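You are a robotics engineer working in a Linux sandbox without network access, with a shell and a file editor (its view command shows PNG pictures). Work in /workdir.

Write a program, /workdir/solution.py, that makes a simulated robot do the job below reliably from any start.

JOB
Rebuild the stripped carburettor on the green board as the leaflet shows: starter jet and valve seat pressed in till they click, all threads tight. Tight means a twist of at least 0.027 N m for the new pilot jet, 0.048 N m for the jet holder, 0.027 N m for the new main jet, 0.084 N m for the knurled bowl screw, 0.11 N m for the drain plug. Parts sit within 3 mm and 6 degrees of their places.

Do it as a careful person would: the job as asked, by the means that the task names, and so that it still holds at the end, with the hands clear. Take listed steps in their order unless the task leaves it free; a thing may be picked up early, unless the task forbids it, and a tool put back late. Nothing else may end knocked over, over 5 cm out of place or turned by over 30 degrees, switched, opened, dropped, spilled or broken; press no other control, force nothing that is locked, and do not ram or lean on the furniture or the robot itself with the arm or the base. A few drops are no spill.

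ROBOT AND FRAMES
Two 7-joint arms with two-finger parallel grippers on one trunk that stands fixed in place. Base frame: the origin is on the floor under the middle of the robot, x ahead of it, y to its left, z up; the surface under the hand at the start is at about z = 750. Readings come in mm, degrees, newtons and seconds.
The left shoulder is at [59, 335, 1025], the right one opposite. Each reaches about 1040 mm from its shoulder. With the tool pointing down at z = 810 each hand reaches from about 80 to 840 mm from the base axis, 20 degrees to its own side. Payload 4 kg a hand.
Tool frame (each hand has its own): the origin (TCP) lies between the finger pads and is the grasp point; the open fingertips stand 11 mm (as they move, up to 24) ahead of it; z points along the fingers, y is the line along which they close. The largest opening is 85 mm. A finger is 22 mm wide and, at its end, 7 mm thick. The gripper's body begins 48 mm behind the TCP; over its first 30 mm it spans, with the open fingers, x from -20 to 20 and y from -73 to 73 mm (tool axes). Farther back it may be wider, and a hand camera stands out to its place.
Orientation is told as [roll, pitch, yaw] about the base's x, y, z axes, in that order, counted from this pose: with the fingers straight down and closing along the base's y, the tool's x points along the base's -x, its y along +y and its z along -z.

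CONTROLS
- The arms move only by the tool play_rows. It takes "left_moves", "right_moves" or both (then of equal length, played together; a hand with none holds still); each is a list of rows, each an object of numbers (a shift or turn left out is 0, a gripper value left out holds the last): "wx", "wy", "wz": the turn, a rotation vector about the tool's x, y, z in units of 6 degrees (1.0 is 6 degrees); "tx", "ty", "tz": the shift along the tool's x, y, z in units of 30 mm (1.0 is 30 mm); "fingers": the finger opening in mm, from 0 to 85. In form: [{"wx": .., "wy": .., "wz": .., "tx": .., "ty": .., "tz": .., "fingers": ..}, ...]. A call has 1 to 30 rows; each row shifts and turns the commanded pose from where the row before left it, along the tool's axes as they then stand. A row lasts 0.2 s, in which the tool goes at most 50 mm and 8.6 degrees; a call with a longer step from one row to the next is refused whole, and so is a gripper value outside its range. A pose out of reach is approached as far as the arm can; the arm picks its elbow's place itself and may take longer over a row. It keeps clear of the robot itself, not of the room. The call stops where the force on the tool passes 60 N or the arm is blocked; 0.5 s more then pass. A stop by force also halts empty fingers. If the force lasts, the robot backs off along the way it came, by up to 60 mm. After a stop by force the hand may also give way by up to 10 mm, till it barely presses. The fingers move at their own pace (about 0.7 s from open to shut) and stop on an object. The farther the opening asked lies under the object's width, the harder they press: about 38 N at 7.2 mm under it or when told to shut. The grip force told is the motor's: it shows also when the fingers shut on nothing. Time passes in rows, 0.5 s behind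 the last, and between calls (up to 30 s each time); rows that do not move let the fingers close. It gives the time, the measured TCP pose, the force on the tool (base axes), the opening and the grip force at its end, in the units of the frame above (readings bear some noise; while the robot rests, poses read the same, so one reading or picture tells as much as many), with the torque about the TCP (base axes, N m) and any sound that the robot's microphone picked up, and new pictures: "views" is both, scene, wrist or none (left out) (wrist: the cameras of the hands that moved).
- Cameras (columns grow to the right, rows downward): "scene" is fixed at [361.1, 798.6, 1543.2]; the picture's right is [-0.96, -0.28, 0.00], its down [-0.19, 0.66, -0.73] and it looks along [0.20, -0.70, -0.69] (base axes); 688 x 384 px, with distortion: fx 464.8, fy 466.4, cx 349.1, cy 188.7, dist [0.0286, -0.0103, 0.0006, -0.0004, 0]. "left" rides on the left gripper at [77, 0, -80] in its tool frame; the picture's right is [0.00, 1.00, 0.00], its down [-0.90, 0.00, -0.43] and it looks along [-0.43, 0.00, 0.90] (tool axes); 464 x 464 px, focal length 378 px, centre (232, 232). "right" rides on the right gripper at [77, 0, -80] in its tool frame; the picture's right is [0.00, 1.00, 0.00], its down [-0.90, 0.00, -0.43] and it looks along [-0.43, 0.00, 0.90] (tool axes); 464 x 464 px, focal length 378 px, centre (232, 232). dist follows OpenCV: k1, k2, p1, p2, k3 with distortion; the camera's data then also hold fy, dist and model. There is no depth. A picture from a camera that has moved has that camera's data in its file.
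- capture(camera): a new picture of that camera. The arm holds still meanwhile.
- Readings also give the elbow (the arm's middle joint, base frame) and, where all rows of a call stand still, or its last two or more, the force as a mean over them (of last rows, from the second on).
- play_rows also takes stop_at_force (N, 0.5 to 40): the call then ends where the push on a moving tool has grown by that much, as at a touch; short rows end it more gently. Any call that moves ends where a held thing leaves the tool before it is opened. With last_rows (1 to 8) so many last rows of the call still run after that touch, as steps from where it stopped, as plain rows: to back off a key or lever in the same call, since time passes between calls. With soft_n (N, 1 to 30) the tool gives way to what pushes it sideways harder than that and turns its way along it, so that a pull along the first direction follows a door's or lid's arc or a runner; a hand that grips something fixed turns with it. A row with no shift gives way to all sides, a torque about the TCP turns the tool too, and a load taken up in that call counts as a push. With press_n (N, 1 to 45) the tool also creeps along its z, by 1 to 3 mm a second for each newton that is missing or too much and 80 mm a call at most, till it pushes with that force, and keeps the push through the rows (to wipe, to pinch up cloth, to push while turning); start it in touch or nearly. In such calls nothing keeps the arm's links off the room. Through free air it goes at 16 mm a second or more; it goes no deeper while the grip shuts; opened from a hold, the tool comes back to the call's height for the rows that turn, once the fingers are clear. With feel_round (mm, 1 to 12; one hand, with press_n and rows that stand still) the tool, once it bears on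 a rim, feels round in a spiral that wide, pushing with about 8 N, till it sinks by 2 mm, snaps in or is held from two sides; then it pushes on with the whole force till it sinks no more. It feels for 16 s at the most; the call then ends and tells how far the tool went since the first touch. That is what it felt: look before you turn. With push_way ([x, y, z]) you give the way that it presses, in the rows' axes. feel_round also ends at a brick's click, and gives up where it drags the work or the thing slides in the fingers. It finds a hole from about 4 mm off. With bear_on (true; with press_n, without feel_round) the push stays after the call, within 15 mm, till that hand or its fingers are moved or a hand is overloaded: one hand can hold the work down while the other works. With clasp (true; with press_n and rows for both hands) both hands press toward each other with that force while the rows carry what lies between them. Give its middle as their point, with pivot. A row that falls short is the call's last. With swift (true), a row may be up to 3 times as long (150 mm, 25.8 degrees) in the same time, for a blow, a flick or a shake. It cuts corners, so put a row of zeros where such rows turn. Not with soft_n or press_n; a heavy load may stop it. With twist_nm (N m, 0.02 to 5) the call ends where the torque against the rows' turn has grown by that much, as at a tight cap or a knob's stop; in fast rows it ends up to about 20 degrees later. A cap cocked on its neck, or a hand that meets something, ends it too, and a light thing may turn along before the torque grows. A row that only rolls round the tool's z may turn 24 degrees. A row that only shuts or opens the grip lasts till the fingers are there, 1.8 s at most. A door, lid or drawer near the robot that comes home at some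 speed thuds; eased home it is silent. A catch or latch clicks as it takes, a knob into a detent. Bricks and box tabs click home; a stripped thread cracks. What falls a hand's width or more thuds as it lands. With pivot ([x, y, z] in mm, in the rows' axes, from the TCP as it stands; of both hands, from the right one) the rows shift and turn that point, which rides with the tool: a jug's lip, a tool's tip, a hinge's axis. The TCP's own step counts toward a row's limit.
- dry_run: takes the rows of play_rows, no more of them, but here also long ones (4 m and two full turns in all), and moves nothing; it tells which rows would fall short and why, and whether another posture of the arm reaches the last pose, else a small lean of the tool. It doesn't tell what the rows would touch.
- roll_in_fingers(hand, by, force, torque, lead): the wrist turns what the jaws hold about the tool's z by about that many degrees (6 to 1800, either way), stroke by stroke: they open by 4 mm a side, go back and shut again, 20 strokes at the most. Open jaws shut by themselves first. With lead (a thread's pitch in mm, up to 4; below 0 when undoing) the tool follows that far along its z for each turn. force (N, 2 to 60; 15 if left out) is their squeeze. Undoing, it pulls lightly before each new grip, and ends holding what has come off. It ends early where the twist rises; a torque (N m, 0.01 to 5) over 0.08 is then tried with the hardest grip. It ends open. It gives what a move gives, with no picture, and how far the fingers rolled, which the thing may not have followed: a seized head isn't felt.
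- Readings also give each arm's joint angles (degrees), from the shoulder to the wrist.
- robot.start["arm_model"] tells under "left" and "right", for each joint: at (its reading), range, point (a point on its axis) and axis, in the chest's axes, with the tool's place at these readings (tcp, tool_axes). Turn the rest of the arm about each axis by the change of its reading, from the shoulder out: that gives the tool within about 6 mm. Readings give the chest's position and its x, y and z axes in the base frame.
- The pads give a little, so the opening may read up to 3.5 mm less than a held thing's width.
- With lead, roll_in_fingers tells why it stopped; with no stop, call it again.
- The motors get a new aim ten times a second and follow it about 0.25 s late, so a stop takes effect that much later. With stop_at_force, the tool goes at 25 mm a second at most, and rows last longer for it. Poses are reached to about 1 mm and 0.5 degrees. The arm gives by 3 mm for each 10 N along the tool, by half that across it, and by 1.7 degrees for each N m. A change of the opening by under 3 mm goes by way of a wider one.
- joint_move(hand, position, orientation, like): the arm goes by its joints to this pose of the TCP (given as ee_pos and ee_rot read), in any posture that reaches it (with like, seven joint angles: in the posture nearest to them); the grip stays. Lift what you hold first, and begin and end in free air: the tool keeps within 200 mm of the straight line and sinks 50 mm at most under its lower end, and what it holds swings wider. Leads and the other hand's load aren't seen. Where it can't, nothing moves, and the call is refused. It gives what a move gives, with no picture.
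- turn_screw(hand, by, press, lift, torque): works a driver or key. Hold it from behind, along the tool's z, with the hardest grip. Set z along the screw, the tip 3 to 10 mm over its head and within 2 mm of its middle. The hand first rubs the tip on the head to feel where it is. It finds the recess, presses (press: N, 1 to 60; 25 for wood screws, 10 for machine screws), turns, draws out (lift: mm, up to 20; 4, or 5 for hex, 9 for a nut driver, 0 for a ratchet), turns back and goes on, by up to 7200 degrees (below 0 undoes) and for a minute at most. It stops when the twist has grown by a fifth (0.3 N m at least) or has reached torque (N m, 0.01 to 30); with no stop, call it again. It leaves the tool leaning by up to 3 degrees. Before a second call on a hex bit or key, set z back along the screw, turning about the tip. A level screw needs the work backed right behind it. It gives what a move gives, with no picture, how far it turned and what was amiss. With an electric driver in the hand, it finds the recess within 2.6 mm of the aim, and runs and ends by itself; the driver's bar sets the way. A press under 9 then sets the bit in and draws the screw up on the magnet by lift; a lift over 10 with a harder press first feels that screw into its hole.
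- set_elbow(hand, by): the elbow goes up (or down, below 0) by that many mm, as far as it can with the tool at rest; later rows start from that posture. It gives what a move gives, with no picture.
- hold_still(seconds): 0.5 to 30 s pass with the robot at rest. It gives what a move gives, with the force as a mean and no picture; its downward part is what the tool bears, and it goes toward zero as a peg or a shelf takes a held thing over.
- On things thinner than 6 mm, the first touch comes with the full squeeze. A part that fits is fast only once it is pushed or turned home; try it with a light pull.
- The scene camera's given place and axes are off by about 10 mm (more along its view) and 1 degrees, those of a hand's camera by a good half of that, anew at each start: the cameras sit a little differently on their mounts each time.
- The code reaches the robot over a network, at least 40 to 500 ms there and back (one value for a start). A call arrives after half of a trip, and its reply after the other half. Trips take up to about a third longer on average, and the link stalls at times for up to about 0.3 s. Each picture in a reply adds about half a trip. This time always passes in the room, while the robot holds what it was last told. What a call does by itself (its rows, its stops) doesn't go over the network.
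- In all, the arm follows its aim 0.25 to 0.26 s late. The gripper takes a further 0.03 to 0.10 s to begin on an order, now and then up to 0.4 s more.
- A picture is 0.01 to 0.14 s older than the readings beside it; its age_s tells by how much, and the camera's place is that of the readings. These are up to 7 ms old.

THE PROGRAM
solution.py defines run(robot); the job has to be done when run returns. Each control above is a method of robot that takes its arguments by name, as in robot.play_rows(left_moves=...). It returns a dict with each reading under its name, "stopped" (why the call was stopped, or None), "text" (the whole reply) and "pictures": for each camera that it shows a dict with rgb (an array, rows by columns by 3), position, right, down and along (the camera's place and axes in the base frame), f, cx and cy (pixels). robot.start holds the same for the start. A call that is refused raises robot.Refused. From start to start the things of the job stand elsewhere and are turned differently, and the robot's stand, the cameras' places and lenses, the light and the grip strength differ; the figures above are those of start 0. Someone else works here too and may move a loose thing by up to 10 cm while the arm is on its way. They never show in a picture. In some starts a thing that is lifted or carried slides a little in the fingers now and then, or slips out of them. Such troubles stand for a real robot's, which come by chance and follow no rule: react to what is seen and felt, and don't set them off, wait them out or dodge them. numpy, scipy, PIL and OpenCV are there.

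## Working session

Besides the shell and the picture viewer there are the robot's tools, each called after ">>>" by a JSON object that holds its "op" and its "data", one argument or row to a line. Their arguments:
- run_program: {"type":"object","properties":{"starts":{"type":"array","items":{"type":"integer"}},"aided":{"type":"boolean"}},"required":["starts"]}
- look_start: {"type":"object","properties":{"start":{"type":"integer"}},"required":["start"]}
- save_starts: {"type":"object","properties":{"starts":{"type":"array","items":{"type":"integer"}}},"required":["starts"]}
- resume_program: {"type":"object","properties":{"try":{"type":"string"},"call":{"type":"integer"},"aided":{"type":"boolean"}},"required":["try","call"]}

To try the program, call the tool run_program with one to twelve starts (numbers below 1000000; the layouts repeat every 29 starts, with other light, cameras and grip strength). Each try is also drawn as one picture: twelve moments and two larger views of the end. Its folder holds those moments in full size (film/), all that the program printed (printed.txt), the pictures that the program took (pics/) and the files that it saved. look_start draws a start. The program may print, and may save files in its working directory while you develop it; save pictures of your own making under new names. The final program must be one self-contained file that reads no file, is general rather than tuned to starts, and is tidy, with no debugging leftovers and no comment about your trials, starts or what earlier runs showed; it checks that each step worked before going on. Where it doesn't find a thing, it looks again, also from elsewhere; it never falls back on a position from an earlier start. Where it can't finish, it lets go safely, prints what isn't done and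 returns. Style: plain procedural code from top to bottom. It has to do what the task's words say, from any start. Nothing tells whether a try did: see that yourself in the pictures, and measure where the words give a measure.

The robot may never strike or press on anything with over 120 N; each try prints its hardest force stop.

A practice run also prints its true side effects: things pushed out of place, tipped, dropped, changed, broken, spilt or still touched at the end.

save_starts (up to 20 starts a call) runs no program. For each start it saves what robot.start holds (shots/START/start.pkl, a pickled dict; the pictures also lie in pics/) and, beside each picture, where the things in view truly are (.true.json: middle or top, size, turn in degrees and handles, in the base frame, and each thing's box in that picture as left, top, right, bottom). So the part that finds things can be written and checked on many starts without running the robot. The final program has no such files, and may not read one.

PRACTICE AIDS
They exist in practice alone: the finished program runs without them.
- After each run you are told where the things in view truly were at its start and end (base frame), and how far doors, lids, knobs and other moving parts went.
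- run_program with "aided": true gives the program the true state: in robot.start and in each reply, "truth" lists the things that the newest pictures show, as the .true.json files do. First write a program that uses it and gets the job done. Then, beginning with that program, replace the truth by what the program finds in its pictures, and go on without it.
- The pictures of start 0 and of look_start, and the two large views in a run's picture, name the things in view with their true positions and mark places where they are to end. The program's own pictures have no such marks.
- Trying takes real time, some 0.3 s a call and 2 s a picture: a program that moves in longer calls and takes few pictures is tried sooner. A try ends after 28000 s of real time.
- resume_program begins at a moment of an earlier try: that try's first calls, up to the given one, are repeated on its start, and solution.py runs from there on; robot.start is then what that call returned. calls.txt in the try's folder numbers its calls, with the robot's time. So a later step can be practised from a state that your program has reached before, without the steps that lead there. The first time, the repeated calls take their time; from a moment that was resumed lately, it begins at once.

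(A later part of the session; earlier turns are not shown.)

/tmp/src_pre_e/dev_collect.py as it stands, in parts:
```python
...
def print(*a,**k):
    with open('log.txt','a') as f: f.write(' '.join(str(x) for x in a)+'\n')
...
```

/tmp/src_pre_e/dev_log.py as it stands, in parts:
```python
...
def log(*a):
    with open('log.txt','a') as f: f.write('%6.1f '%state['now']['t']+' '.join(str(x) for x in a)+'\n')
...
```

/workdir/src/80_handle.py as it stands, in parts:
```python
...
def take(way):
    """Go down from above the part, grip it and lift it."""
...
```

```bash
cd /workdir; dmesg 2>/dev/null | tail -3; cat /sys/fs/cgroup/memory.events /sys/fs/cgroup/memory.peak /sys/fs/cgroup/memory.max 2>/dev/null; free -m; for s in 355 357 369; do W=210 ./lg $s | grep -v "calibrate\|survey (\|  body #\| body #" | head -52; done
```

```text
               total        used        free      shared  buff/cache   available
Mem:            3987         425        3298          13         523        3562
Swap:              0           0           0
== /workdir/runs/029_start355
 47.0 body (([677. , 66.3, 762.3]), -88) 0.45 (([677., 62., 830.]), 0, -88.0)
 47.0 search #18 () jet baffle 0.65 [479.4 287.1 768.3]; valve seat 0.60 [475.1 51.7 768.9]; drain plug 0.59 [468.6 -145.8 771.6]; main jet 0.56 [577.7 334.9 767.9]; jet holder 0.54 [576.5 269.8 771.4]; flo
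 47.0 carry body [-70. -10. 0.] -15
 100.6 carried [2.1 -1.4 0.] 0.3
 105.8 inspect #22 float bowl -> float bowl 0.56 [636.9 213. 785.4] | true (([637., 213., 786.]), 0, -10.0)
 109.2 TAKE float bowl left hover 0.61 cost 2.0 lean 0 u 182 grip [0. 0. 39.3] 
 116.9 grip #24 d [-0.2 0.1 -0.5] tilt 0.3 m 0.49 w 58.0 g 23 true-est [0.3 -0.5 -0.1] T0
 122.7 grip #25 d [0.3 0. -0.1] tilt 0.3 m 0.42 0.40 0.23 0.22 w 58.0 g 23 true-est [0.2 0.1 0.5] T1
 130.2 advance False foot [1. -0.1 9.2] F [-0.1 0.5 -2.1]
 134.8 advance False foot [-0.4 0.5 2.7] F [-0.2 0. 1.7]
 134.8 release foot [-0.4 0.5 2.7] [-0.2 0. 1.7]
 141.9 seen #27 float bowl merit 0.53 miss [-0.6 -0.1 -1.4] tilt 0.9 yaw 1 true miss [0.6 1.3 -0.3] T0
 141.9 RESULT float bowl True 95s
 155.7 inspect #29 first screw -> first screw 0.86 [674.8 -162. 793.6] | true None
 160.2 TAKE first screw right hover 0.70 cost 2.5 lean 0 u 194 grip [0. 0. 74.4] 
 166.7 grip #31 d [-2.1 -0.4 0.1] tilt 2.1 m 0.31 w 13.0 g 23 None
 170.1 DROP first screw [652.6 -111.3 1013.6]
 171.3 HEARD thud
 172.5 PRINT Trouble with the first screw: forced drop.
 200.2 search #39 (0,) first screw 0.53 [688.1 -153. 778.7] T17
 200.2 search #39 (10,) first screw 0.53 [688.1 -153. 778.7] T17
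 210.3 inspect #41 first screw -> | true None
 215.2 inspect #43 first screw -> | true None
 256.2 search #59 (0,) first screw 0.38 [730.4 236. 753.6] T87
 272.1 inspect #61 first screw -> first screw 0.34 [734.4 234.7 754.4] T86 | true None
 272.1 PRINT Trouble with the first screw: there is no way to get at the first screw.
 306.1 inspect #65 first screw -> first screw 0.34 [734.2 233.3 754.] T87 | true None
 306.1 PRINT Trouble with the first screw: there is no way to get at the first screw.
 385.0 inspect #69 first screw -> | true None
 394.8 inspect #71 first screw -> | true None
 401.8 inspect #73 first screw -> | true None
 412.4 inspect #75 first screw -> | true None
 468.6 search #91 (0,) first screw 0.39 [730.8 236.5 753.4] T88
 495.8 inspect #93 first screw -> | true None
 508.4 inspect #95 first screw -> | true None
 521.8 inspect #97 first screw -> | true None
 529.2 inspect #99 first screw -> | true None
 536.0 inspect #101 first screw -> | true None
 607.9 search #121 (0,) first screw 0.41 [732.1 39.3 755.4] T84
 607.9 search #121 (10,) first screw 0.42 [644.6 -121. 774.8] T86
 644.8 inspect #123 first screw -> | true None
 661.6 inspect #125 first screw -> | true None
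 668.3 inspect #127 first screw -> | true None
 685.9 inspect #129 first screw -> | true None
 700.3 inspect #131 first screw -> | true None
 707.5 inspect #133 first screw -> | true None
 707.5 PRINT Trouble with the first screw: it was not found.
 778.6 search #151 (0,) first screw 0.30 [493.4 -321.2 753.5] T87
 815.9 inspect #153 first screw -> | true None
 834.2 inspect #155 first screw -> | true None
 843.6 inspect #157 first screw -> | true None
== /workdir/runs/029_start357
 54.4 body (([665.3, -40. , 762.8]), -90) 0.59 (([665., -44., 830.]), 0, -90.0)
 54.4 search #18 () valve seat 0.70 [596.2 272.8 756.8]; jet baffle 0.68 [559.5 -65.1 768.2]; float bowl 0.61 [582.8 -197.3 786.]; starter jet 0.60 [737.7 282. 760.3]; jet holder 0.58 [516.3 -212.1 771.6
 54.4 carry body [-30. 30. 0.] 30
 105.2 carried [2.1 -3.4 0.] -0.8
 117.9 inspect #22 pilot jet -> pilot jet 0.51 [496.9 255.6 753.4] T91; starter jet 0.43 [494.1 256.3 752.8] T91; float needle 0.33 [493.2 256.9 752.4] T90 | true (([497., 256., 754.]), 90, 89.0)
 133.1 TAKE pilot jet right hover 0.66 cost 8.7 lean 61 u 283 grip [3. 0. 33.] -> relay [535.4 -115.1 763.]
 141.2 grip #24 d [-0.8 0. -0.4] tilt 0.0 m 0.64 w 7.2 g 24 true-est [-0.2 0.6 1.] T90
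 153.1 advance True foot [536.3 -115.5 762.8] F [0.1 -0.7 1.4]
 153.1 release foot [39.9 -138. -103.1] [0.1 -0.7 1.4]
 160.2 inspect #26 pilot jet -> pilot jet 0.63 [536.3 -114.7 770.]; float needle 0.31 [536.1 -113.8 769.9] | true (([536., -115., 769.]), 0, 41.0)
 167.1 TAKE pilot jet right hover 0.65 cost 2.4 lean 0 u 216 grip [6. 0. 32.9] 
 171.8 grip #28 d [0.3 0.1 -0.2] tilt 0.0 m 0.65 w 7.4 g 24 true-est [0.2 -0.1 1.2] T0
 176.9 grip #29 d [0.1 0.2 -0.2] tilt 0.0 m 0.64 0.59 0.47 0.40 w 7.4 g 24 true-est [0.2 -0.3 1.4] T0
 182.7 advance False foot [22.3 0.3 6.3] F [2. 1. 2.4]
 482.3 strokes True 24(-0.04) 66(-0.04) 66 66 66 66 66(0.04) 67 66 66 66 66 66(-0.04) 67(-0.07) 67 67 66 66 66 66 66 66 66(-0.05) 67 66 66 66(-0.04) 66 66 66 66 66 66 66 9!(0.00) 10!(0.02) total 2226
 487.9 seen #31 pilot jet merit 0.66 miss [0.3 0. -0.7] tilt 0.3 yaw 2 true miss [0.9 -0.2 -1.9] T0
 487.9 RESULT pilot jet True 434s
 502.3 inspect #33 valve seat -> valve seat 0.68 [596.1 272.9 756.9]; main jet 0.43 [597.4 272.6 755.9]; float needle 0.37 [596. 272.7 757.9] | true (([596., 273., 757.]), 0, 85.0)
 510.2 TAKE valve seat left hover 0.72 cost 6.2 lean 0 u 276 grip [-6. 0. 33.9] 
 518.7 grip #35 d [-0.4 0. -0.] tilt 0.0 m 0.66 w 10.8 g 24 true-est [0.7 -0.1 -0.1] T1
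 528.4 grip #36 d [0.2 -0. 0.] tilt 0.0 m 0.83 0.62 0.48 0.29 w 10.8 g 23 true-est [0. -0.4 -0.7] T1
 538.4 advance False foot [-15.7 0. 6.1] F [-1.5 -0.6 2.5]
 538.4 release foot [-15.7 0. 6.1] [-1.5 -0.6 2.5]
 554.2 HEARD snap
 558.1 pressed valve seat 8 True (([-9.7, 0.8, 18.6]), ([-1.9, 1.2, 8.3]))
 566.7 seen #38 valve seat merit 0.79 miss [-0.1 0.1 -0.6] tilt 0.2 yaw -3 true miss [-0.4 0.4 0.] T0
 566.7 RESULT valve seat True 79s
 582.9 inspect #40 jet holder -> jet holder 0.71 [516.9 -212. 771.5]; starter jet 0.36 [518.9 -211.3 772.5] | true (([517., -212., 771.]), 0, -126.0)
 590.4 TAKE jet holder right hover 0.70 cost 2.1 lean 0 u 160 grip [0. 0. 38.4] 
 600.4 PRINT Trouble with the jet holder: the fingers did not get it.
 672.1 search #59 (0,) jet holder 0.42 [552.3 -151. 767.1] T90
 691.9 inspect #61 jet holder -> jet holder 0.55 [552.4 -151.6 767.] T90; float needle 0.31 [548.6 -154.1 764.5] T90 | true (([553., -151., 767.]), 90, 150.0)
 691.9 PRINT Trouble with the jet holder: there is no way to get at the jet holder.
 726.8 inspect #65 jet holder -> jet holder 0.40 [552.5 -151.4 766.7] T92 | true (([553., -151., 767.]), 90, 150.0)
 726.8 PRINT Trouble with the jet holder: there is no way to get at the jet holder.
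 778.8 inspect #69 jet holder -> jet holder 0.44 [552.7 -151.1 766.9] T90 | true (([553., -151., 767.]), 90, 150.0)
 778.8 PRINT Trouble with the jet holder: there is no way to get at the jet holder.
 827.9 inspect #73 jet holder -> jet holder 0.41 [552.7 -151.2 766.8] T91 | true (([553., -151., 767.]), 90, 150.0)
 827.9 PRINT Trouble with the jet holder: there is no way to get at the jet holder.
 858.8 inspect #77 jet holder -> jet holder 0.39 [552.7 -151.5 767.] T91; starter jet 0.34 [550.3 -150.3 765.] T90 | true (([553., -151., 767.]), 90, 150.0)
 858.8 PRINT Trouble with the jet holder: there is no way to get at the jet holder.
 887.6 inspect #81 jet holder -> jet holder 0.40 [552.7 -151.3 766.8] T92 | true (([553., -151., 767.]), 90, 150.0)
 887.6 PRINT Trouble with the jet holder: there is no way to get at the jet holder.
 934.4 inspect #85 jet holder -> jet holder 0.40 [552.7 -151.3 766.9] T91 | true (([553., -151., 767.]), 90, 150.0)
 934.4 PRINT Trouble with the jet holder: there is no way to get at the jet holder.
 934.4 RESULT jet holder False 368s
 953.5 inspect #87 main jet -> main jet 0.60 [484.2 -153. 756.1] T179; main jet 0.41 [486.5 -152.5 756.]; float needle 0.29 [484.7 -154.2 758.] | true (([484., -153., 756.]), 180, -52.0)
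 959.2 TAKE main jet right hover 0.61 cost 4.9 lean 1 u 104 grip [-6. -0. 14.4] -> relay [531.1 -97.7 774.7]
 967.5 grip #89 d [-0.5 0.1 0.1] tilt 0.0 m 0.74 w 8.1 g 24 true-est [0.5 -0. 0.] T180
 982.0 advance False foot [530.4 -97.6 771.7] F [-0.9 1. 3.5]
 982.0 release foot [22. -134. -93.9] [-0.9 1. 3.5]
== /workdir/runs/029_start369
 57.6 body (([639. , -92.1, 762.6]), -7) 0.59 (([643., -93., 830.]), 0, -7.0)
 57.6 search #18 () jet baffle 0.71 [491.6 -75.1 756.1]; main jet 0.68 [593. -283.9 768.3]; pilot jet 0.66 [521.7 169.1 769.6]; jet holder 0.63 [610.9 -2.1 771.3]; drain plug 0.62 [517.7 -303.7 771.1]; s
 57.6 carry body [-10. 0. 0.] -60
 106.7 carried [-0.4 1.4 0.1] 0.6
 112.2 inspect #22 valve seat -> valve seat 0.56 [495. 112.9 755.2] T91; pilot jet 0.38 [494.6 114.4 753.9] T89; jet holder 0.35 [490.5 112.7 755.2] T89 | true (([495., 113., 755.]), 90, 92.0)
 119.2 TAKE valve seat right hover 0.47 cost 9.2 lean 51 u 114 grip [-1.1 -0. 30.] -> relay [534.8 30.1 766.5]
 123.9 grip #24 d [-0.1 0.1 0.3] tilt 0.0 m 0.66 w 10.7 g 23 true-est [0.6 -0. -0.8] T90
 131.0 HEARD thud
 131.0 STOP stopped in row 20 (right hand): the held thing left the tool; the commanded pose is now the measured one
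 131.0 PRINT Trouble with the valve seat: stopped in row 20 (right hand): the held thing left the tool; the commanded pose is now the measured one.
 161.2 search #32 (0,) valve seat 0.44 [558.5 37.8 767.3] T91
 161.2 search #32 (10,) valve seat 0.44 [558.5 37.7 767.4] T91
 168.8 inspect #34 valve seat -> valve seat 0.54 [558.6 37.5 767.7] T90; pilot jet 0.37 [556.6 37.9 765.7] T90; jet holder 0.36 [556.9 39.5 767.2] T89 | true (([558., 37., 768.]), 90, -143.0)
 168.8 PRINT Trouble with the valve seat: there is no way to get at the valve seat.
 193.1 inspect #38 valve seat -> valve seat 0.50 [558.8 37.5 767.9] T89 | true (([558., 37., 768.]), 90, -143.0)
 193.1 PRINT Trouble with the valve seat: there is no way to get at the valve seat.
 217.2 inspect #42 valve seat -> valve seat 0.54 [558.8 37.6 767.6] T90; jet holder 0.36 [557.6 39.5 767.4] T88; pilot jet 0.35 [561.8 38.7 765.8] T89 | true (([558., 37., 768.]), 90, -143.0)
 217.2 PRINT Trouble with the valve seat: there is no way to get at the valve seat.
 245.3 inspect #46 valve seat -> valve seat 0.54 [558.7 37.2 767.7] T89; pilot jet 0.35 [561.6 38.2 765.9] T88 | true (([558., 37., 768.]), 90, -143.0)
 245.3 PRINT Trouble with the valve seat: there is no way to get at the valve seat.
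 271.2 inspect #50 valve seat -> valve seat 0.53 [558.7 37.6 767.4] T91; jet holder 0.36 [557.2 39.5 767.1] T89; pilot jet 0.36 [561.6 38.8 765.7] T89 | true (([558., 37., 768.]), 90, -143.0)
 271.2 PRINT Trouble with the valve seat: there is no way to get at the valve seat.
 300.1 inspect #54 valve seat -> valve seat 0.54 [558.8 37.4 767.6] T90; jet holder 0.35 [557.5 39.2 767.4] T88 | true (([558., 37., 768.]), 90, -143.0)
 300.1 PRINT Trouble with the valve seat: there is no way to get at the valve seat.
 325.2 inspect #58 valve seat -> valve seat 0.53 [558.6 37.4 767.7] T90 | true (([558., 37., 768.]), 90, -143.0)
 325.2 PRINT Trouble with the valve seat: there is no way to get at the valve seat.
 325.2 RESULT valve seat False 268s
 354.1 inspect #60 gasket -> gasket 1.15 [705. -229.9 771.5] | true (([705., -230., 772.]), 0, -90.0)
 391.9 TAKE gasket right hover 0.85 cost 2.8 lean 0 u 261 grip [0. 0. 16.5] 
 401.3 grip #62 d [0.5 -0.1 -1.] tilt 1.3 m 0.60 w 59.4 g 7 true-est [1.5 0.4 -1.5] T1
 407.1 DROP gasket [662.7 -151.8 963.]
 412.2 PRINT Trouble with the gasket: forced drop.
 460.9 search #70 (0,) 
 460.9 search #70 (10,) 
 489.5 search #72 (103.2,) 
 552.7 search #88 (0,) 
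 658.2 search #108 (0,) 
 658.2 search #108 (10,) 
 658.2 PRINT Trouble with the gasket: it was not found.
 739.0 search #116 (0,) 
 739.0 search #116 (10,) 
 775.3 search #118 (103.2,) 
 857.7 search #134 (0,) 
 959.9 search #154 (0,) gasket 0.26 [759.3 -148.4 751.]
 959.9 search #154 (10,) gasket 0.26 [759.3 -148.4 751.]
 997.8 inspect #156 gasket -> | true (([653., -135., 820.]), 106, 149.0)
 997.8 PRINT Trouble with the gasket: it was not found.
1052.3 search #164 (0,) 
1052.3 search #164 (10,) 
1084.5 search #166 (103.2,) 
1150.7 search #182 (0,) 
```

```bash
cd /workdir; for s in 372 366 352 349; do W=180 ./lg $s | grep -v "calibrate\|survey (\|  body #\| body #\|release\|  grip #\| grip #.*m 0... 0" | head -48 | cut -c1-175; done; W=180 ./lg 355 | grep -A14 "TAKE intake"; W=180 ./lg 357 | tail -32 | head -16
```

```text
== /workdir/runs/029_start372
 45.0 body (([575. , 30.9, 762.3]), -265) 0.58 (([575., 35., 830.]), 0, 95.0)
 45.0 search #18 () jet baffle 0.74 [540.6 300.8 768.2]; main jet 0.67 [434.6 342.5 755.9]; jet holder 0.65 [619.9 266.8 771.4]; float bowl 0.63 [479.8 -96.2 786.1]; twin floa
 45.0 carry body [0. 0. 0.] 30
 97.8 carried [-0.5 0.7 -0.3] -0.0
 102.6 inspect #22 valve seat -> valve seat 0.52 [393. 100.4 755.2] T92; jet holder 0.38 [388.7 100.9 754.9] T90 | true (([394., 100., 755.]), 90, -90.0)
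 118.3 TAKE valve seat right hover 0.77 cost 8.3 lean 62 u 275 grip [2.5 0. 31.1] -> relay [434.7 -170.1 764.]
 125.2 grip #24 d [-0.3 0.1 0.1] tilt 0.0 m 0.74 w 10.7 g 38 true-est [0.1 -0.2 0.9] T90
 138.6 advance True foot [434. -170.3 763.1] F [0. 0.3 -0.1]
 144.9 inspect #26 valve seat -> valve seat 0.74 [433.7 -170.1 769.]; main jet 0.47 [432.7 -172. 768.]; pilot jet 0.37 [434. -170.2 769.6] | true (([434., -170., 7
 147.8 TAKE valve seat right hover 0.80 cost 5.8 lean 0 u 186 grip [-6. 0. 33.9] 
 154.0 grip #28 d [-0.6 -0. -0.1] tilt 0.0 m 0.78 w 10.5 g 39 true-est [0.8 0.1 0.] T1
 164.8 advance False foot [-15.3 0. 6.3] F [0.3 0. 1.1]
 173.2 HEARD snap
 173.2 advance touched [0.2 -0.2 0.1]
 176.1 pressed valve seat 8 True (([-7.5, -0.6, 19.1]), ([-2. , -1.5, 8.5]))
 180.8 seen #31 valve seat merit 0.61 miss [0.1 -0.2 0.5] tilt 0.1 yaw -3 true miss [-0.1 0.2 0.] T0
 180.8 RESULT valve seat True 136s
 191.7 inspect #33 jet holder -> jet holder 0.69 [619.7 266.9 771.5]; starter jet 0.35 [620.4 265.2 772.5]; pilot jet 0.35 [620.2 266.7 769.7] | true (([620., 267., 771.]), 0,
 196.0 TAKE jet holder left hover 0.73 cost 1.9 lean 0 u 185 grip [0. 0. 38.4] 
 202.8 grip #35 d [0. 0. 0.1] tilt 0.0 m 0.69 w 10.0 g 39 true-est [0.2 -0.1 0.4] T0
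 207.5 DROP jet holder [595. 150.9 977.2]
 208.7 HEARD thud
 209.8 PRINT Trouble with the jet holder: forced drop.
 223.3 inspect #39 jet holder -> | true (([571., 167., 771.]), 180, 103.0)
 241.3 search #45 (0,) jet holder 0.53 [571.2 166.5 771.3] T179
 241.3 search #45 (10,) jet holder 0.53 [571.2 166.5 771.3] T179
 247.8 inspect #47 jet holder -> jet holder 0.53 [571. 166.1 771.4] T179; pilot jet 0.44 [571. 166.5 769.7]; main jet 0.42 [569.7 167.4 768.1] | true (([571., 167., 771.]), 
 253.9 TAKE jet holder left hover 0.53 cost 5.5 lean 1 u 64 grip [-6. -0. 7.4] -> relay [426.9 -170.1 779.6]
 260.0 grip #49 d [0.6 -0. -0.2] tilt 0.0 m 0.58 w 10.1 g 39 true-est [-0.5 -0.2 -0.4] T180
 273.7 advance True foot [427. -171.6 778.9] F [-0.1 0.1 1.3]
 280.6 inspect #51 jet holder -> jet holder 0.46 [429.3 -174.5 766.7] T92; main jet 0.41 [431.7 -173.6 766.] T90; float needle 0.28 [430.1 -171.9 764.6] T89 | true (([
 293.1 TAKE jet holder left hover 0.57 cost 8.3 lean 13 u 63 grip [11.3 0. 20.2] -> relay [444.2 -170.1 768.8]
 302.1 grip #53 d [-0.2 -0. -0.8] tilt 0.0 m 0.56 w 11.7 g 39 true-est [0.3 0.5 0.4] T90
 316.6 advance False foot [444.2 -169.7 767.6] F [-0.3 0.5 3.9]
 359.7 inspect #55 jet holder -> jet holder 0.51 [433.6 -170.1 766.8] T91; float needle 0.30 [430.7 -172.1 764.6] T89 | true (([435., -170., 767.]), 90, 90.0)
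 367.0 TAKE jet holder left hover 0.49 cost 7.8 lean 61 u 260 grip [-1.5 -0. 32.8] -> relay [434.7 -170.1 763.]
 375.7 grip #57 d [1.4 0.1 -0.1] tilt 0.0 m 0.33 w 11.6 g 39 true-est [0. -0.3 2.1] T90
 392.5 advance True foot [435.4 -171.9 763.3] F [-0.4 0. 0.8]
 406.6 inspect #59 jet holder -> jet holder 0.70 [435.8 -170.7 771.3]; pilot jet 0.40 [434.5 -170.2 769.7]; starter jet 0.39 [434.3 -170.9 772.5] | true (([436., -171.,
 412.8 TAKE jet holder left hover 0.73 cost 1.9 lean 0 u 70 grip [0. 0. 38.4] 
 419.6 grip #61 d [0.1 0.1 0.] tilt 0.0 m 0.77 w 9.9 g 39 true-est [-0.1 -0.2 0.3] T0
 439.8 advance True foot [5.1 0.1 12.6] F [-0.4 -0.7 0.]
 547.5 strokes True 231 300 274 300 301 300 300 158!(-0.03) 2!(0.04) total 2166
 553.4 seen #64 jet holder merit 0.72 miss [-0.1 -0. -0.4] tilt 0.3 yaw -2 true miss [0.3 -0.3 0.8] T0
 553.4 RESULT jet holder True 373s
 569.6 inspect #66 float needle -> | true (([609., -71., 770.]), 0, 32.0)
 632.7 search #82 (0,) float needle 0.36 [674.5 360.9 752.4] T90
== /workdir/runs/029_start366
 55.1 body (([532.5, 69.2, 762.6]), -151) 0.54 (([529., 67., 830.]), 0, -151.0)
 55.1 search #18 () jet baffle 0.78 [569. 174.6 768.4]; main jet 0.68 [484.7 227.2 768.1]; valve seat 0.67 [664.5 118.9 768.9]; pilot jet 0.65 [662.8 45.8 769.9]; starter jet 
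 55.1 carry body [0. 0. 0.] -15
 110.1 carried [1.6 2.6 -0.2] -0.0
 118.3 inspect #22 jet holder -> jet holder 0.52 [659.3 398.6 755.] T90; valve seat 0.37 [659. 396.3 755.4] T91 | true (([659., 399., 755.]), 90, 174.0)
 131.0 TAKE jet holder left hover 0.57 cost 7.5 lean 60 u 286 grip [-1.5 -0. 32.8] -> relay [472.1 -142.8 763.]
 139.0 grip #24 d [0.7 -0. -1.] tilt 0.0 m 0.64 w 11.2 g 45 true-est [-0.9 -0.4 0.5] T90
 155.8 advance True foot [473.3 -144.7 762.4] F [-0.9 0.2 0.7]
 163.7 inspect #26 jet holder -> jet holder 0.71 [474.2 -144.7 771.7]; pilot jet 0.40 [475.4 -142.4 769.7]; valve seat 0.37 [474.2 -143. 769.1] | true (([474., -145., 
 169.1 TAKE jet holder left hover 0.71 cost 1.9 lean 0 u 142 grip [0. 0. 38.4] 
 176.9 grip #28 d [-0.1 -0.2 0.1] tilt 0.0 m 0.55 w 9.8 g 44 true-est [0.4 0.3 -0.3] T0
 191.9 advance False foot [4.7 0.8 12.5] F [2.3 -0.2 -1.4]
 331.7 strokes True 230 300 300 301 300 300 301(0.05) 132!(0.04) 2!(0.06) total 2167
 337.5 seen #31 jet holder merit 0.73 miss [-0.1 -0. -0.1] tilt 0.5 yaw -14 true miss [-0.5 0.6 0.5] T0
 337.5 RESULT jet holder True 282s
 347.1 inspect #33 main jet -> main jet 0.71 [484.8 227.2 768.1]; pilot jet 0.44 [485.6 227.2 769.6] | true (([485., 227., 768.]), 0, -146.0)
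 352.6 TAKE main jet left hover 0.72 cost 2.7 lean 0 u 170 grip [0. 0. 30.7] 
 360.6 grip #35 d [-0. 0.1 -0.] tilt 0.0 m 0.71 w 8.0 g 44 true-est [0.3 -0. 0.2] T1
 366.5 DROP main jet [497.4 183. 969.]
 368.5 HEARD thud
 370.1 PRINT Trouble with the main jet: forced drop.
 404.1 search #43 (0,) main jet 0.39 [501.3 183.2 767.8]
 404.1 search #43 (10,) main jet 0.39 [501.3 183.2 767.8]
 416.1 inspect #45 main jet -> main jet 0.41 [502.4 183.3 768.] | true (([500., 183., 768.]), 28, -99.0)
 425.8 TAKE main jet left hover 0.41 cost 5.2 lean 0 u 168 grip [0. 0. 33.2] -> relay [472.1 -142.8 763.]
 434.8 STOP stopped in row 2 (left hand): the held thing left the tool; the commanded pose is now the measured one
 434.8 PRINT Trouble with the main jet: stopped in row 2 (left hand): the held thing left the tool; the commanded pose is now the measured one.
 456.2 inspect #50 main jet -> | true (([492., 176., 766.]), 90, -48.0)
 517.8 search #66 (0,) main jet 0.41 [490.1 173.9 768.] T180
 540.9 inspect #68 main jet -> main jet 0.46 [492.5 175.6 765.9] T90 | true (([492., 176., 766.]), 90, -48.0)
 564.0 TAKE main jet right hover 0.51 cost 9.4 lean 0 u 168 grip [16.2 0. 21.4] -> relay [477.3 -145.8 767.6]
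 575.5 grip #70 d [0.4 0.1 0.2] tilt 0.0 m 0.35 w 9.2 g 45 true-est [0.2 -0.3 -0.2] T90
 591.5 advance False foot [476.5 -146.6 765.4] F [0. 0.8 2.2]
 602.1 inspect #72 main jet -> main jet 0.46 [471.6 -143.7 766.] T90; pilot jet 0.38 [471.5 -143.8 765.6] T90 | true (([471., -144., 766.]), 90, -120.0)
 625.0 TAKE main jet right hover 0.62 cost 9.7 lean 50 u 273 grip [3.1 0. 29.1] -> relay [472.1 -142.8 768.5]
 632.6 grip #74 d [-0.1 0.1 -0.5] tilt 0.0 m 0.56 w 9.1 g 45 true-est [0.5 -0.5 0.3] T90
 652.5 advance False foot [472.3 -143.4 767.6] F [-1.1 -0.1 2.8]
 665.6 inspect #76 main jet -> main jet 0.67 [473.8 -143.2 768.1]; pilot jet 0.43 [474.2 -143.7 769.6] | true (([474., -143., 768.]), 0, -55.0)
 675.1 TAKE main jet right hover 0.65 cost 2.4 lean 0 u 102 grip [0. 0. 30.7] 
 685.4 grip #78 d [-0.5 0. 0.] tilt 0.0 m 0.64 w 7.9 g 45 true-est [0.5 0.5 0.] T1
 707.7 advance True foot [4.5 0.2 26.] F [-1.2 -0.2 0.8]
 831.1 strokes True 230 300 300(-0.05) 300 300 300 300 134!(0.05) 2!(0.07) total 2167
 838.1 seen #81 main jet merit 0.43 miss [-0.2 0.2 -0.8] tilt 0.3 yaw -2 true miss [-0.4 -0.1 -0.4] T0
 838.1 RESULT main jet True 501s
 847.5 inspect #83 gasket -> gasket 1.10 [642.1 -87. 772.2] | true (([642., -87., 772.]), 0, -90.0)
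 853.0 TAKE gasket right hover 0.78 cost 2.5 lean 1 u 247 grip [0. 0. 16.5] 
 863.3 grip #85 d [-0.2 -0.1 0.6] tilt 0.3 m 0.67 w 59.4 g 13 true-est [0.1 0.3 -0.4] T0
== /workdir/runs/029_start352
 48.0 body (([703.4, 34.2, 762.6]), -12) 0.57 (([707., 33., 830.]), 0, -12.0)
 48.0 search #18 () valve seat 0.68 [579. 10.1 768.7]; float bowl 0.61 [552.2 -131.1 785.7]; jet baffle 0.58 [606.6 304.6 768.2]; jet holder 0.57 [575.9 97.4 771.1]; main jet
 83.7 inspect #20 valve seat -> valve seat 0.66 [579. 10.5 769.]; main jet 0.46 [576.7 11.1 768.]; pilot jet 0.37 [578.2 9.8 769.8] | true (([579., 10., 769.]), 0, -6
 87.0 TAKE valve seat right hover 0.75 cost 1.8 lean 0 u 116 grip [0. 0. 33.9] -> relay [535.1 130.6 763.]
 93.4 grip #22 d [-0.7 0.1 0.] tilt 0.0 m 0.73 w 10.8 g 24 true-est [0.9 0.6 -1.] T0
 104.1 advance False foot [533.7 130.9 761.6] F [0.5 0.7 -0.6]
 106.1 carry body [-70. -20. 0.] -60
 130.7 carried [1.7 0.7 -0.2] 0.8
 142.7 inspect #26 float bowl -> float bowl 0.59 [552.2 -131. 785.1] | true (([552., -131., 786.]), 0, -70.0)
 156.6 TAKE float bowl left hover 0.62 cost 2.6 lean 0 u 153 grip [0. 0. 39.3] 
 164.4 grip #28 d [-0.7 -0. -0.9] tilt 0.1 m 0.56 w 58.4 g 24 true-est [0.5 -0.4 -0.] T0
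 168.1 DROP float bowl [577.4 -89.2 979.]
 169.3 HEARD thud
 170.9 PRINT Trouble with the float bowl: forced drop.
 201.3 search #36 (0,) float bowl 0.60 [578.7 -89.3 785.7]
 201.3 search #36 (10,) float bowl 0.60 [578.7 -89.3 785.7]
 210.9 inspect #38 float bowl -> float bowl 0.62 [578.7 -89.4 785.6] | true (([579., -89., 786.]), 0, -70.0)
 217.9 TAKE float bowl right hover 0.52 cost 4.9 lean 10 u 91 grip [3.5 0. 39.4] 
 223.7 grip #40 d [-0.6 0.1 0.] tilt 0.6 m 0.43 w 57.9 g 25 true-est [0.5 0.4 -0.4] T0
 235.1 advance False foot [0.6 -0.3 8.8] F [-0.1 -0.3 -0.3]
 240.0 advance True foot [0.1 -0.1 2.8] F [0.3 0.1 0.5]
 246.2 seen #43 float bowl merit 0.60 miss [-0.1 0.5 0.8] tilt 0.2 yaw -1 true miss [0. 0.1 0.] T0
 246.2 RESULT float bowl True 198s
 255.2 inspect #45 second screw -> second screw 0.99 [725.1 -256.8 793.3] | true None
 260.3 TAKE second screw right hover 0.50 cost 5.5 lean 10 u 93 grip [-8.8 0. 74.1] 
 267.5 grip #47 d [0. 0. 0.] tilt 0.0 m 0.22 w 12.0 g 25 None
 269.6 STOP stopped in row 2 (right hand): the held thing left the tool; the commanded pose is now the measured one
 269.6 PRINT Trouble with the second screw: stopped in row 2 (right hand): the held thing left the tool; the commanded pose is now the measured one.
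 285.4 inspect #51 second screw -> second screw 1.00 [724.9 -256.9 793.4] | true None
 289.6 TAKE second screw right hover 0.48 cost 5.4 lean 10 u 93 grip [-8.8 0. 74.1] 
 296.8 grip #53 d [0. 0. 0.] tilt 0.0 m 0.19 w 12.6 g 25 None
 308.3 advance True foot [-45.1 1.7 41.6] F [0.1 0.4 0.7]
 314.8 advance False foot [-45.5 0.7 26.5] F [-0.9 0.9 0.5]
 490.4 strokes True 300 301 300 301 300 300 300 163!(0.02) 32!(0.04) total 2297
 495.9 seen #57 second screw merit 0.70 miss [0.1 -0.2 -0.3] tilt 0.4 yaw 1 None
 495.9 RESULT second screw True 250s
 510.9 inspect #59 copper washer -> copper washer 1.00 [655.4 -211.8 771.7] | true (([655., -212., 772.]), 0, -90.0)
 518.4 TAKE copper washer right hover 0.78 cost 4.3 lean 0 u 169 grip [0. 0. 21.9] 
 528.7 grip #61 d [-0.2 0. 0.1] tilt 0.0 m 0.71 w 17.2 g 11 true-est [-0.1 -0.4 -0.4] T2
 534.3 DROP copper washer [645.8 -112.7 965.4]
 535.9 HEARD thud
 537.5 PRINT Trouble with the copper washer: forced drop.
 578.1 search #69 (0,) copper washer 0.77 [643.5 -103. 762.9]
 578.1 search #69 (10,) copper washer 0.77 [643.5 -103. 762.9]
 592.0 inspect #71 copper washer -> copper washer 0.78 [643.2 -102.9 762.6] | true (([643., -103., 763.]), 180, 112.0)
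 602.3 TAKE copper washer right hover 0.73 cost 19.4 lean 12 u 74 grip [8.8 0. 25.6] 
 614.0 advance touched [0. 0.1 0.1]
== /workdir/runs/029_start349
 55.5 body (([615.2, -40.1, 762.7]), -90) 0.61 (([615., -44., 830.]), 0, -90.0)
 55.5 search #18 () jet baffle 0.80 [621.1 112.1 768.]; main jet 0.69 [686.4 111.1 767.8]; jet holder 0.67 [668.4 57. 771.2]; pilot jet 0.64 [609.3 72.9 769.9]; twin float 0.6
 92.6 inspect #20 valve seat -> valve seat 0.74 [458. -64. 757.]; main jet 0.43 [456.8 -62.4 756.1]; jet holder 0.38 [460.5 -65.2 759.4] | true (([458., -64., 757.]), 0, 59.0
 97.5 TAKE valve seat right hover 0.65 cost 7.9 lean 0 u 145 grip [6. 0. 33.9] 
 103.6 grip #22 d [-0.4 0. 0.] tilt 0.0 m 0.58 w 10.9 g 33 true-est [0.2 0.3 0.] T1
 108.3 DROP valve seat [509.7 -52.4 970.8]
 109.7 HEARD thud
 111.1 PRINT Trouble with the valve seat: forced drop.
 154.7 search #30 (0,) valve seat 0.69 [515. -51.4 769.3]
 154.7 search #30 (10,) valve seat 0.69 [515. -51.4 769.3]
 160.8 inspect #32 valve seat -> valve seat 0.74 [515. -51.1 769.1]; main jet 0.46 [512.8 -50.6 768.1]; pilot jet 0.43 [514.9 -49.2 769.6] | true (([515., -51., 769.]), 0, 76
 170.1 TAKE valve seat left hover 0.77 cost 6.1 lean 0 u 175 grip [6. 0. 33.9] 
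 176.5 grip #34 d [-0.5 -0.1 0.2] tilt 0.0 m 0.73 w 10.7 g 33 true-est [1.1 -0.2 -0.1] T2
 191.7 advance False foot [-14.4 -0. 5.8] F [1.6 -1.3 3.]
 203.3 HEARD snap
 203.3 advance touched [-0.3 -0.7 0.2]
 206.8 pressed valve seat 8 True (([-9.1, -1.1, 19.1]), ([-2.1, 0.6, 7.8]))
 212.5 seen #37 valve seat merit 0.71 miss [0. 0. 0.] tilt 0.4 yaw -2 true miss [0.1 0. 0.3] T0
 212.5 RESULT valve seat True 157s
 218.6 inspect #39 float needle -> float needle 0.48 [462. -139. 757.9]; float needle 0.35 [463.1 -139.2 757.6] T11 | true (([462., -139., 758.]), 0, 104.0)
 230.5 TAKE float needle left hover 0.59 cost 6.6 lean 0 u 50 grip [-9.5 0. 33.4] -> relay [485.1 -144.8 763.]
 237.7 grip #41 d [-0.2 -0.5 -0.1] tilt 0.0 m 0.71 w 4.5 g 30 true-est [0.2 0.7 0.1] T0
 249.0 advance False foot [484.4 -145.5 762.3] F [-0.1 0.7 3.8]
 255.7 inspect #43 float needle -> float needle 0.64 [483.6 -145.4 769.8] | true (([484., -145., 770.]), 0, 179.0)
 260.5 TAKE float needle left hover 0.63 cost 5.8 lean 0 u 49 grip [-2.2 0. 33.4] 
 267.6 grip #45 d [-0.3 -0.4 -0.] tilt 0.0 m 0.46 w 4.8 g 30 true-est [-1. 0.4 -1.2] T1
 272.5 DROP float needle [541. -93. 972.1]
 273.9 HEARD thud
 275.2 PRINT Trouble with the float needle: forced drop.
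 290.6 inspect #49 float needle -> | true (([545., -90., 770.]), 0, -157.0)
 305.0 inspect #51 float needle -> | true (([545., -90., 770.]), 0, -157.0)
 312.6 inspect #53 float needle -> | true (([545., -90., 770.]), 0, -157.0)
 319.4 inspect #55 float needle -> | true (([545., -90., 770.]), 0, -157.0)
 357.7 search #61 (0,) float needle 0.66 [544.2 -90.2 770.1]
 357.7 search #61 (10,) float needle 0.66 [544.2 -90.2 770.1]
 365.3 inspect #63 float needle -> float needle 0.64 [544.7 -90.4 770.] | true (([545., -90., 770.]), 0, -157.0)
 383.5 TAKE float needle right hover 0.68 cost 6.9 lean 0 u 333 grip [-2.2 0. 33.4] 
 395.0 grip #65 d [-0.3 0.5 -0.] tilt 0.0 m 0.63 w 4.6 g 29 true-est [-0. -0.1 0.] T1
 445.7 advance False foot [-15.5 -0.8 14.9] F [0.3 1.1 0.4]
 454.9 seen #68 float needle merit 0.56 miss [-0.3 -0.1 0.1] tilt 0.2 yaw -4 true miss [-0.4 -0. 0.3] T0
 454.9 RESULT float needle True 242s
 464.1 inspect #70 twin float -> twin float 0.62 [485.2 90.7 774.4] | true (([485., 91., 774.]), 0, 100.0)
 471.5 TAKE twin float right hover 0.63 cost 3.3 lean 0 u 234 grip [-8. 0. 29.9] 
 479.5 grip #72 d [-0. 0.1 -0.8] tilt 0.6 m 0.57 w 44.6 g 32 true-est [0.1 0. 1.2] T0
 488.3 DROP twin float [557.8 16. 967.7]
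 489.9 HEARD thud
 491.8 PRINT Trouble with the twin float: forced drop.
1111.6 TAKE intake collar right hover 0.66 cost 2.6 lean 25 u 89 grip [-0. 0. 14.1] 
1121.2 grip #203 d [0.3 0. -0.4] tilt 0.7 m 0.57 w 49.9 g 23 true-est [-0.3 0.4 0.5] T90
1126.5 DROP intake collar [556.4 -100.1 977.5]
1128.0 HEARD thud
1130.0 PRINT Trouble with the intake collar: forced drop.
1141.2 body #205 d [-0.2 0.1 0.1] -0.1 m 0.58 0.57
1167.0 survey (240, ([556.5, -94.6, 965.3])) 6
1167.0 search #211 (0,) intake collar 0.71 [563.8 -55.8 769.2]
1167.0 search #211 (10,) intake collar 0.71 [563.8 -55.8 769.2]
1176.4 inspect #213 intake collar -> intake collar 0.76 [563.9 -55.7 769.] | true (([564., -56., 769.]), 0, -110.0)
1189.8 TAKE intake collar right hover 0.78 cost 11.2 lean 30 u 122 grip [-0. 0. 23.1] 
1199.7 grip #215 d [0.4 -0.2 -0.8] tilt 0.3 m 0.79 w 49.7 g 22 true-est [-0.5 -0.2 0.8] T0
1208.1 grip #216 d [-0.1 0. 0.2] tilt 0.1 m 0.87 0.39 0.14 0.28 w 49.7 g 22 true-est [-0.9 0.2 0.1] T90
1208.1 body #216 d [-0.1 0.1 -0.1] 0.2 m 0.28 0.27
1216.6 advance False foot [61.1 -0.3 -26.9] F [1.5 -6.9 1.5]
1216.6 release foot [61.1 -0.3 -26.9] [1.5 -6.9 1.5]
1225.8 body #218 d [-0.3 -0.2 0.] -0.2 m 0.51 0.52
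1225.8 seen #218 intake collar merit 0.74 miss [-0.6 -0.5 -0.1] tilt 0.5 yaw -1 true miss [0.6 0.9 0.2] T90
1225.8 RESULT intake collar True 127s
1234.8 PRINT The carburettor is rebuilt.
1234.8 end real 2478 cpu 299 pics 218
1041.6 inspect #95 main jet -> main jet 0.71 [536.6 96.8 767.9] | true (([537., 97., 768.]), 0, 170.0)
1044.7 TAKE main jet right hover 0.71 cost 2.3 lean 0 u 185 grip [0. 0. 30.7] 
1053.0 grip #97 d [-0.6 0.3 -0.1] tilt 0.0 m 0.72 w 8.0 g 24 true-est [0.4 -0.8 0.] T0
1060.9 grip #98 d [-0.2 -0.3 0.4] tilt 0.0 m 0.63 0.67 0.41 0.35 w 8.0 g 24 true-est [0.9 -0.3 -1.2] T0
1060.9 body #98 d [-0.7 0.1 0.3] -0.1 m 0.59 0.60
1068.4 advance False foot [5. -0.1 25.4] F [-0.3 0. 0.2]
1091.7 strokes False 229 300 total 530
1097.3 body #100 d [0.5 -0.3 -0.3] 0.1 m 0.58 0.58
1097.3 seen #100 main jet merit 0.13 miss [-0.6 -0.5 0.3] tilt 0.1 yaw 30 true miss [0.6 0.6 -11.6] T0
1097.3 PRINT The main jet is not home yet.
1135.3 survey (240, ([638.5, -17.5, 888.8])) 6
1135.3 search #106 (0,) main jet 0.32 [779.2 -53.2 753.9] T91
1135.3 search #106 (10,) main jet 0.32 [779.2 -53.2 753.9] T91
1159.6 inspect #108 main jet -> | true (([640., -18., 883.]), 0, 66.0)
1168.9 inspect #110 main jet -> | true (([640., -18., 883.]), 0, 66.0)
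1178.6 body #112 d [-0.1 0.1 -0.1] -0.1 m 0.63 0.63
```

```bash
cd /workdir; python3 - <<'EOF'
import glob,re
for f in sorted(glob.glob('runs/02[5-9]_*/log.txt')):
    L=open(f).read().split('\n'); take=None; n=0; out=[]
    for i,l in enumerate(L):
        m=re.match(r'\s*([\d.]+) TAKE (.*?) (left|right) .*lean (\d+)',l)
        if m: take=(m[2],m[4]); tg=None; n+=1; rel=False
        m=re.match(r'\s*([\d.]+) +grip #',l)
        if m and take and tg is None: tg=float(m[1])
        if 'release foot' in l: rel=True
        m=re.match(r'\s*([\d.]+) +STOP stopped in row (\d+).*left the tool',l)
        if m and take and not rel: out.append('%s(lean %s, take %d) +%.1fs row %s'%(*take,n,float(m[1])-(tg or 0),m[2]))
        if 'slipped out' in l: out.append('slipped:'+take[0])
    print(f[5:17],n,'takes',out)
EOF
```

```text
025_start232 0 takes []
025_start239 0 takes []
025_start244 0 takes []
025_start251 0 takes []
025_start259 0 takes []
025_start260 0 takes []
026_start232 8 takes []
026_start239 8 takes []
027_start290 2 takes []
027_start291 3 takes []
027_start293 9 takes []
027_start294 10 takes []
027_start296 2 takes []
027_start297 5 takes []
027_start301 10 takes []
027_start302 2 takes []
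027_start303 9 takes []
027_start307 10 takes []
027_start312 10 takes []
027_start317 9 takes []
028_start319 15 takes []
028_start320 16 takes ['float needle(lean 0, take 6) +4.5s row 1', 'drain plug(lean 0, take 16) +7.4s row 14']
028_start324 14 takes []
028_start328 12 takes []
028_start332 19 takes []
028_start333 17 takes ['twin float(lean 0, take 11) +2.3s row 4']
028_start334 18 takes []
028_start337 0 takes []
028_start338 14 takes ['jet baffle(lean 0, take 9) +2.1s row 3', 'float bowl(lean 0, take 13) +2.1s row 3']
028_start340 2 takes ['pilot jet(lean 0, take 2) +20.5s row 4']
028_start343 11 takes ['starter jet(lean 0, take 1) +5.0s row 8']
028_start347 22 takes ['valve seat(lean 52, take 6) +8.8s row 1', 'copper washer(lean 0, take 18) +1.4s row 1']
029_start348 7 takes []
029_start349 7 takes []
029_start350 1 takes []
029_start351 5 takes []
029_start352 7 takes ['second screw(lean 10, take 4) +2.1s row 2']
029_start355 4 takes []
029_start357 7 takes []
029_start360 3 takes []
029_start366 9 takes ['main jet(lean 0, take 4) +434.8s row 2']
029_start369 2 takes ['valve seat(lean 51, take 1) +7.1s row 20']
029_start372 7 takes []
029_start373 1 takes []
```

```bash
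cd /workdir; awk '$2>586 && $2<604' runs/029_start357/joints.txt | sed 's/\[[^]]*\] //3' | cut -c1-170; echo; awk '($2>264 && $2<274)||($2>378 && $2<386)' runs/029_start348/joints.txt | sed 's/\[[^]]*\] //3'| cut -c1-170; echo;  awk '($2>604 && $2<622)' runs/029_start352/joints.txt | sed 's/\[[^]]*\] //3'| cut -c1-170
```

```text
right 586.9 [518.2, -212.7, 825.7] [0.1, 0.2, 175.7] 18.1 [0.5, 0.1, -0.7] [0.01, 0.04, 0.01]
right 588.0 [516.1, -211.2, 825.9] [0.1, 0.2, 175.3] 18.1 [0.5, 0.0, 0.0] [0.01, -0.03, -0.03]
right 589.2 [516.6, -212.4, 824.7] [0.3, -0.3, 175.3] 18.1 [0.4, -0.3, 0.2] [0.03, -0.02, 0.0]
right 590.4 [517.7, -211.7, 825.3] [0.3, -0.2, 175.3] 18.1 [-0.4, -0.7, 0.1] [0.01, 0.0, 0.01]
right 595.3 [517.5, -212.3, 801.5] [0.1, 0.2, 175.7] 18.1 [-0.7, -0.3, -0.1] [0.02, -0.02, 0.01]
right 596.5 [516.7, -212.0, 801.1] [-0.1, -0.2, 175.4] 18.1 [-0.3, -0.4, -0.1] [0.0, 0.02, 0.0]
right 597.6 [516.6, -212.0, 801.0] [-0.1, -0.2, 175.5] 18.1 [0.3, -0.1, -0.3] [0.0, 0.04, 0.02]
right 598.8 [516.6, -212.0, 801.0] [-0.1, -0.2, 175.5] 18.1 [-0.3, 0.4, -0.4] [-0.06, 0.0, 0.01]
right 600.4 [516.6, -212.0, 800.3] [-0.1, -0.2, 175.5] 0.1 [0.2, 0.0, 0.4] [-0.01, 0.0, -0.02]

right 264.3 [563.0, -147.0, 813.0] [0.1, 12.0, 149.7] 23.0 [0.0, -0.7, 0.7] [0.01, -0.01, -0.03]
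right 265.0 [563.5, -148.1, 813.9] [0.1, 11.9, 150.2] 23.0 [0.1, 0.5, 0.1] [0.02, -0.01, 0.03]
right 268.4 [564.5, -148.7, 789.9] [0.1, 11.9, 150.2] 23.0 [-0.3, 0.0, 0.0] [0.02, 0.01, -0.04]
right 269.2 [563.3, -147.9, 788.0] [0.1, 12.0, 150.2] 23.0 [-0.9, -0.1, -0.3] [-0.02, 0.0, -0.01]
right 270.1 [563.4, -148.0, 788.1] [0.1, 11.9, 150.2] 23.0 [-0.1, -0.3, -0.1] [-0.02, 0.03, -0.01]
right 271.2 [563.0, -147.6, 787.7] [0.1, 11.9, 150.2] 23.0 [0.1, 0.5, -0.2] [0.0, 0.04, -0.01]
right 272.6 [563.2, -147.2, 789.5] [0.0, 11.9, 149.7] 12.4 [-0.9, -0.6, 3.4] [0.03, 0.02, -0.01]
right 379.9 [559.4, -148.5, 787.6] [0.2, -0.1, -104.8] 23.1 [-0.6, 0.5, 0.5] [-0.05, 0.02, 0.02]
right 380.9 [560.7, -146.0, 786.5] [0.2, -0.1, -104.8] 23.1 [0.3, 0.3, 0.4] [-0.01, 0.0, 0.01]
right 382.2 [560.6, -146.1, 786.6] [0.2, -0.1, -104.8] 23.1 [-0.5, 1.1, 0.4] [0.0, -0.01, 0.02]
right 383.9 [561.0, -146.6, 785.9] [0.1, -0.1, -104.8] 23.6 [0.2, 0.7, -0.1] [-0.02, -0.01, 0.01]
right 385.3 [560.9, -146.4, 787.8] [0.2, -0.1, -104.8] 13.7 [-0.7, -0.5, 4.3] [0.01, 0.06, 0.02]

right 607.2 [643.1, -99.0, 789.5] [0.3, -12.2, 90.1] 22.7 [-0.2, 1.3, -0.6] [0.01, -0.01, -0.03]
right 608.5 [643.4, -100.4, 787.8] [-0.2, -12.0, 90.3] 22.7 [0.4, 0.0, 0.6] [-0.04, 0.0, 0.02]
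right 609.8 [643.4, -100.4, 787.8] [-0.1, -12.0, 90.2] 22.7 [0.4, 1.5, 0.1] [0.01, 0.02, 0.05]
right 611.0 [642.9, -98.9, 787.8] [-0.1, -12.0, 89.7] 22.7 [0.4, 0.3, -0.8] [0.0, 0.01, 0.0]
right 612.4 [643.0, -99.1, 787.8] [-0.2, -12.0, 89.7] 22.7 [-0.1, 0.5, 0.6] [0.01, 0.0, 0.05]
right 614.0 [643.7, -99.3, 787.7] [-0.1, -11.9, 89.7] 22.7 [0.0, 0.1, 0.1] [-0.03, 0.02, 0.01]
right 615.8 [643.5, -98.9, 788.1] [-0.2, -12.0, 89.7] 16.8 [0.2, 0.1, -0.2] [-0.01, 0.01, -0.03]
right 617.5 [645.9, -101.5, 814.0] [0.3, -12.2, 90.2] 16.5 [-1.0, -1.0, 0.3] [-0.02, 0.0, 0.01]
right 620.1 [640.1, -98.1, 965.0] [0.2, -11.9, 90.1] 16.5 [0.1, -0.4, 0.1] [0.03, -0.01, 0.0]
right 621.8 [637.4, 16.5, 963.1] [0.2, -12.0, 93.4] 16.5 [0.2, 0.4, -0.4] [-0.01, -0.03, 0.02]
```

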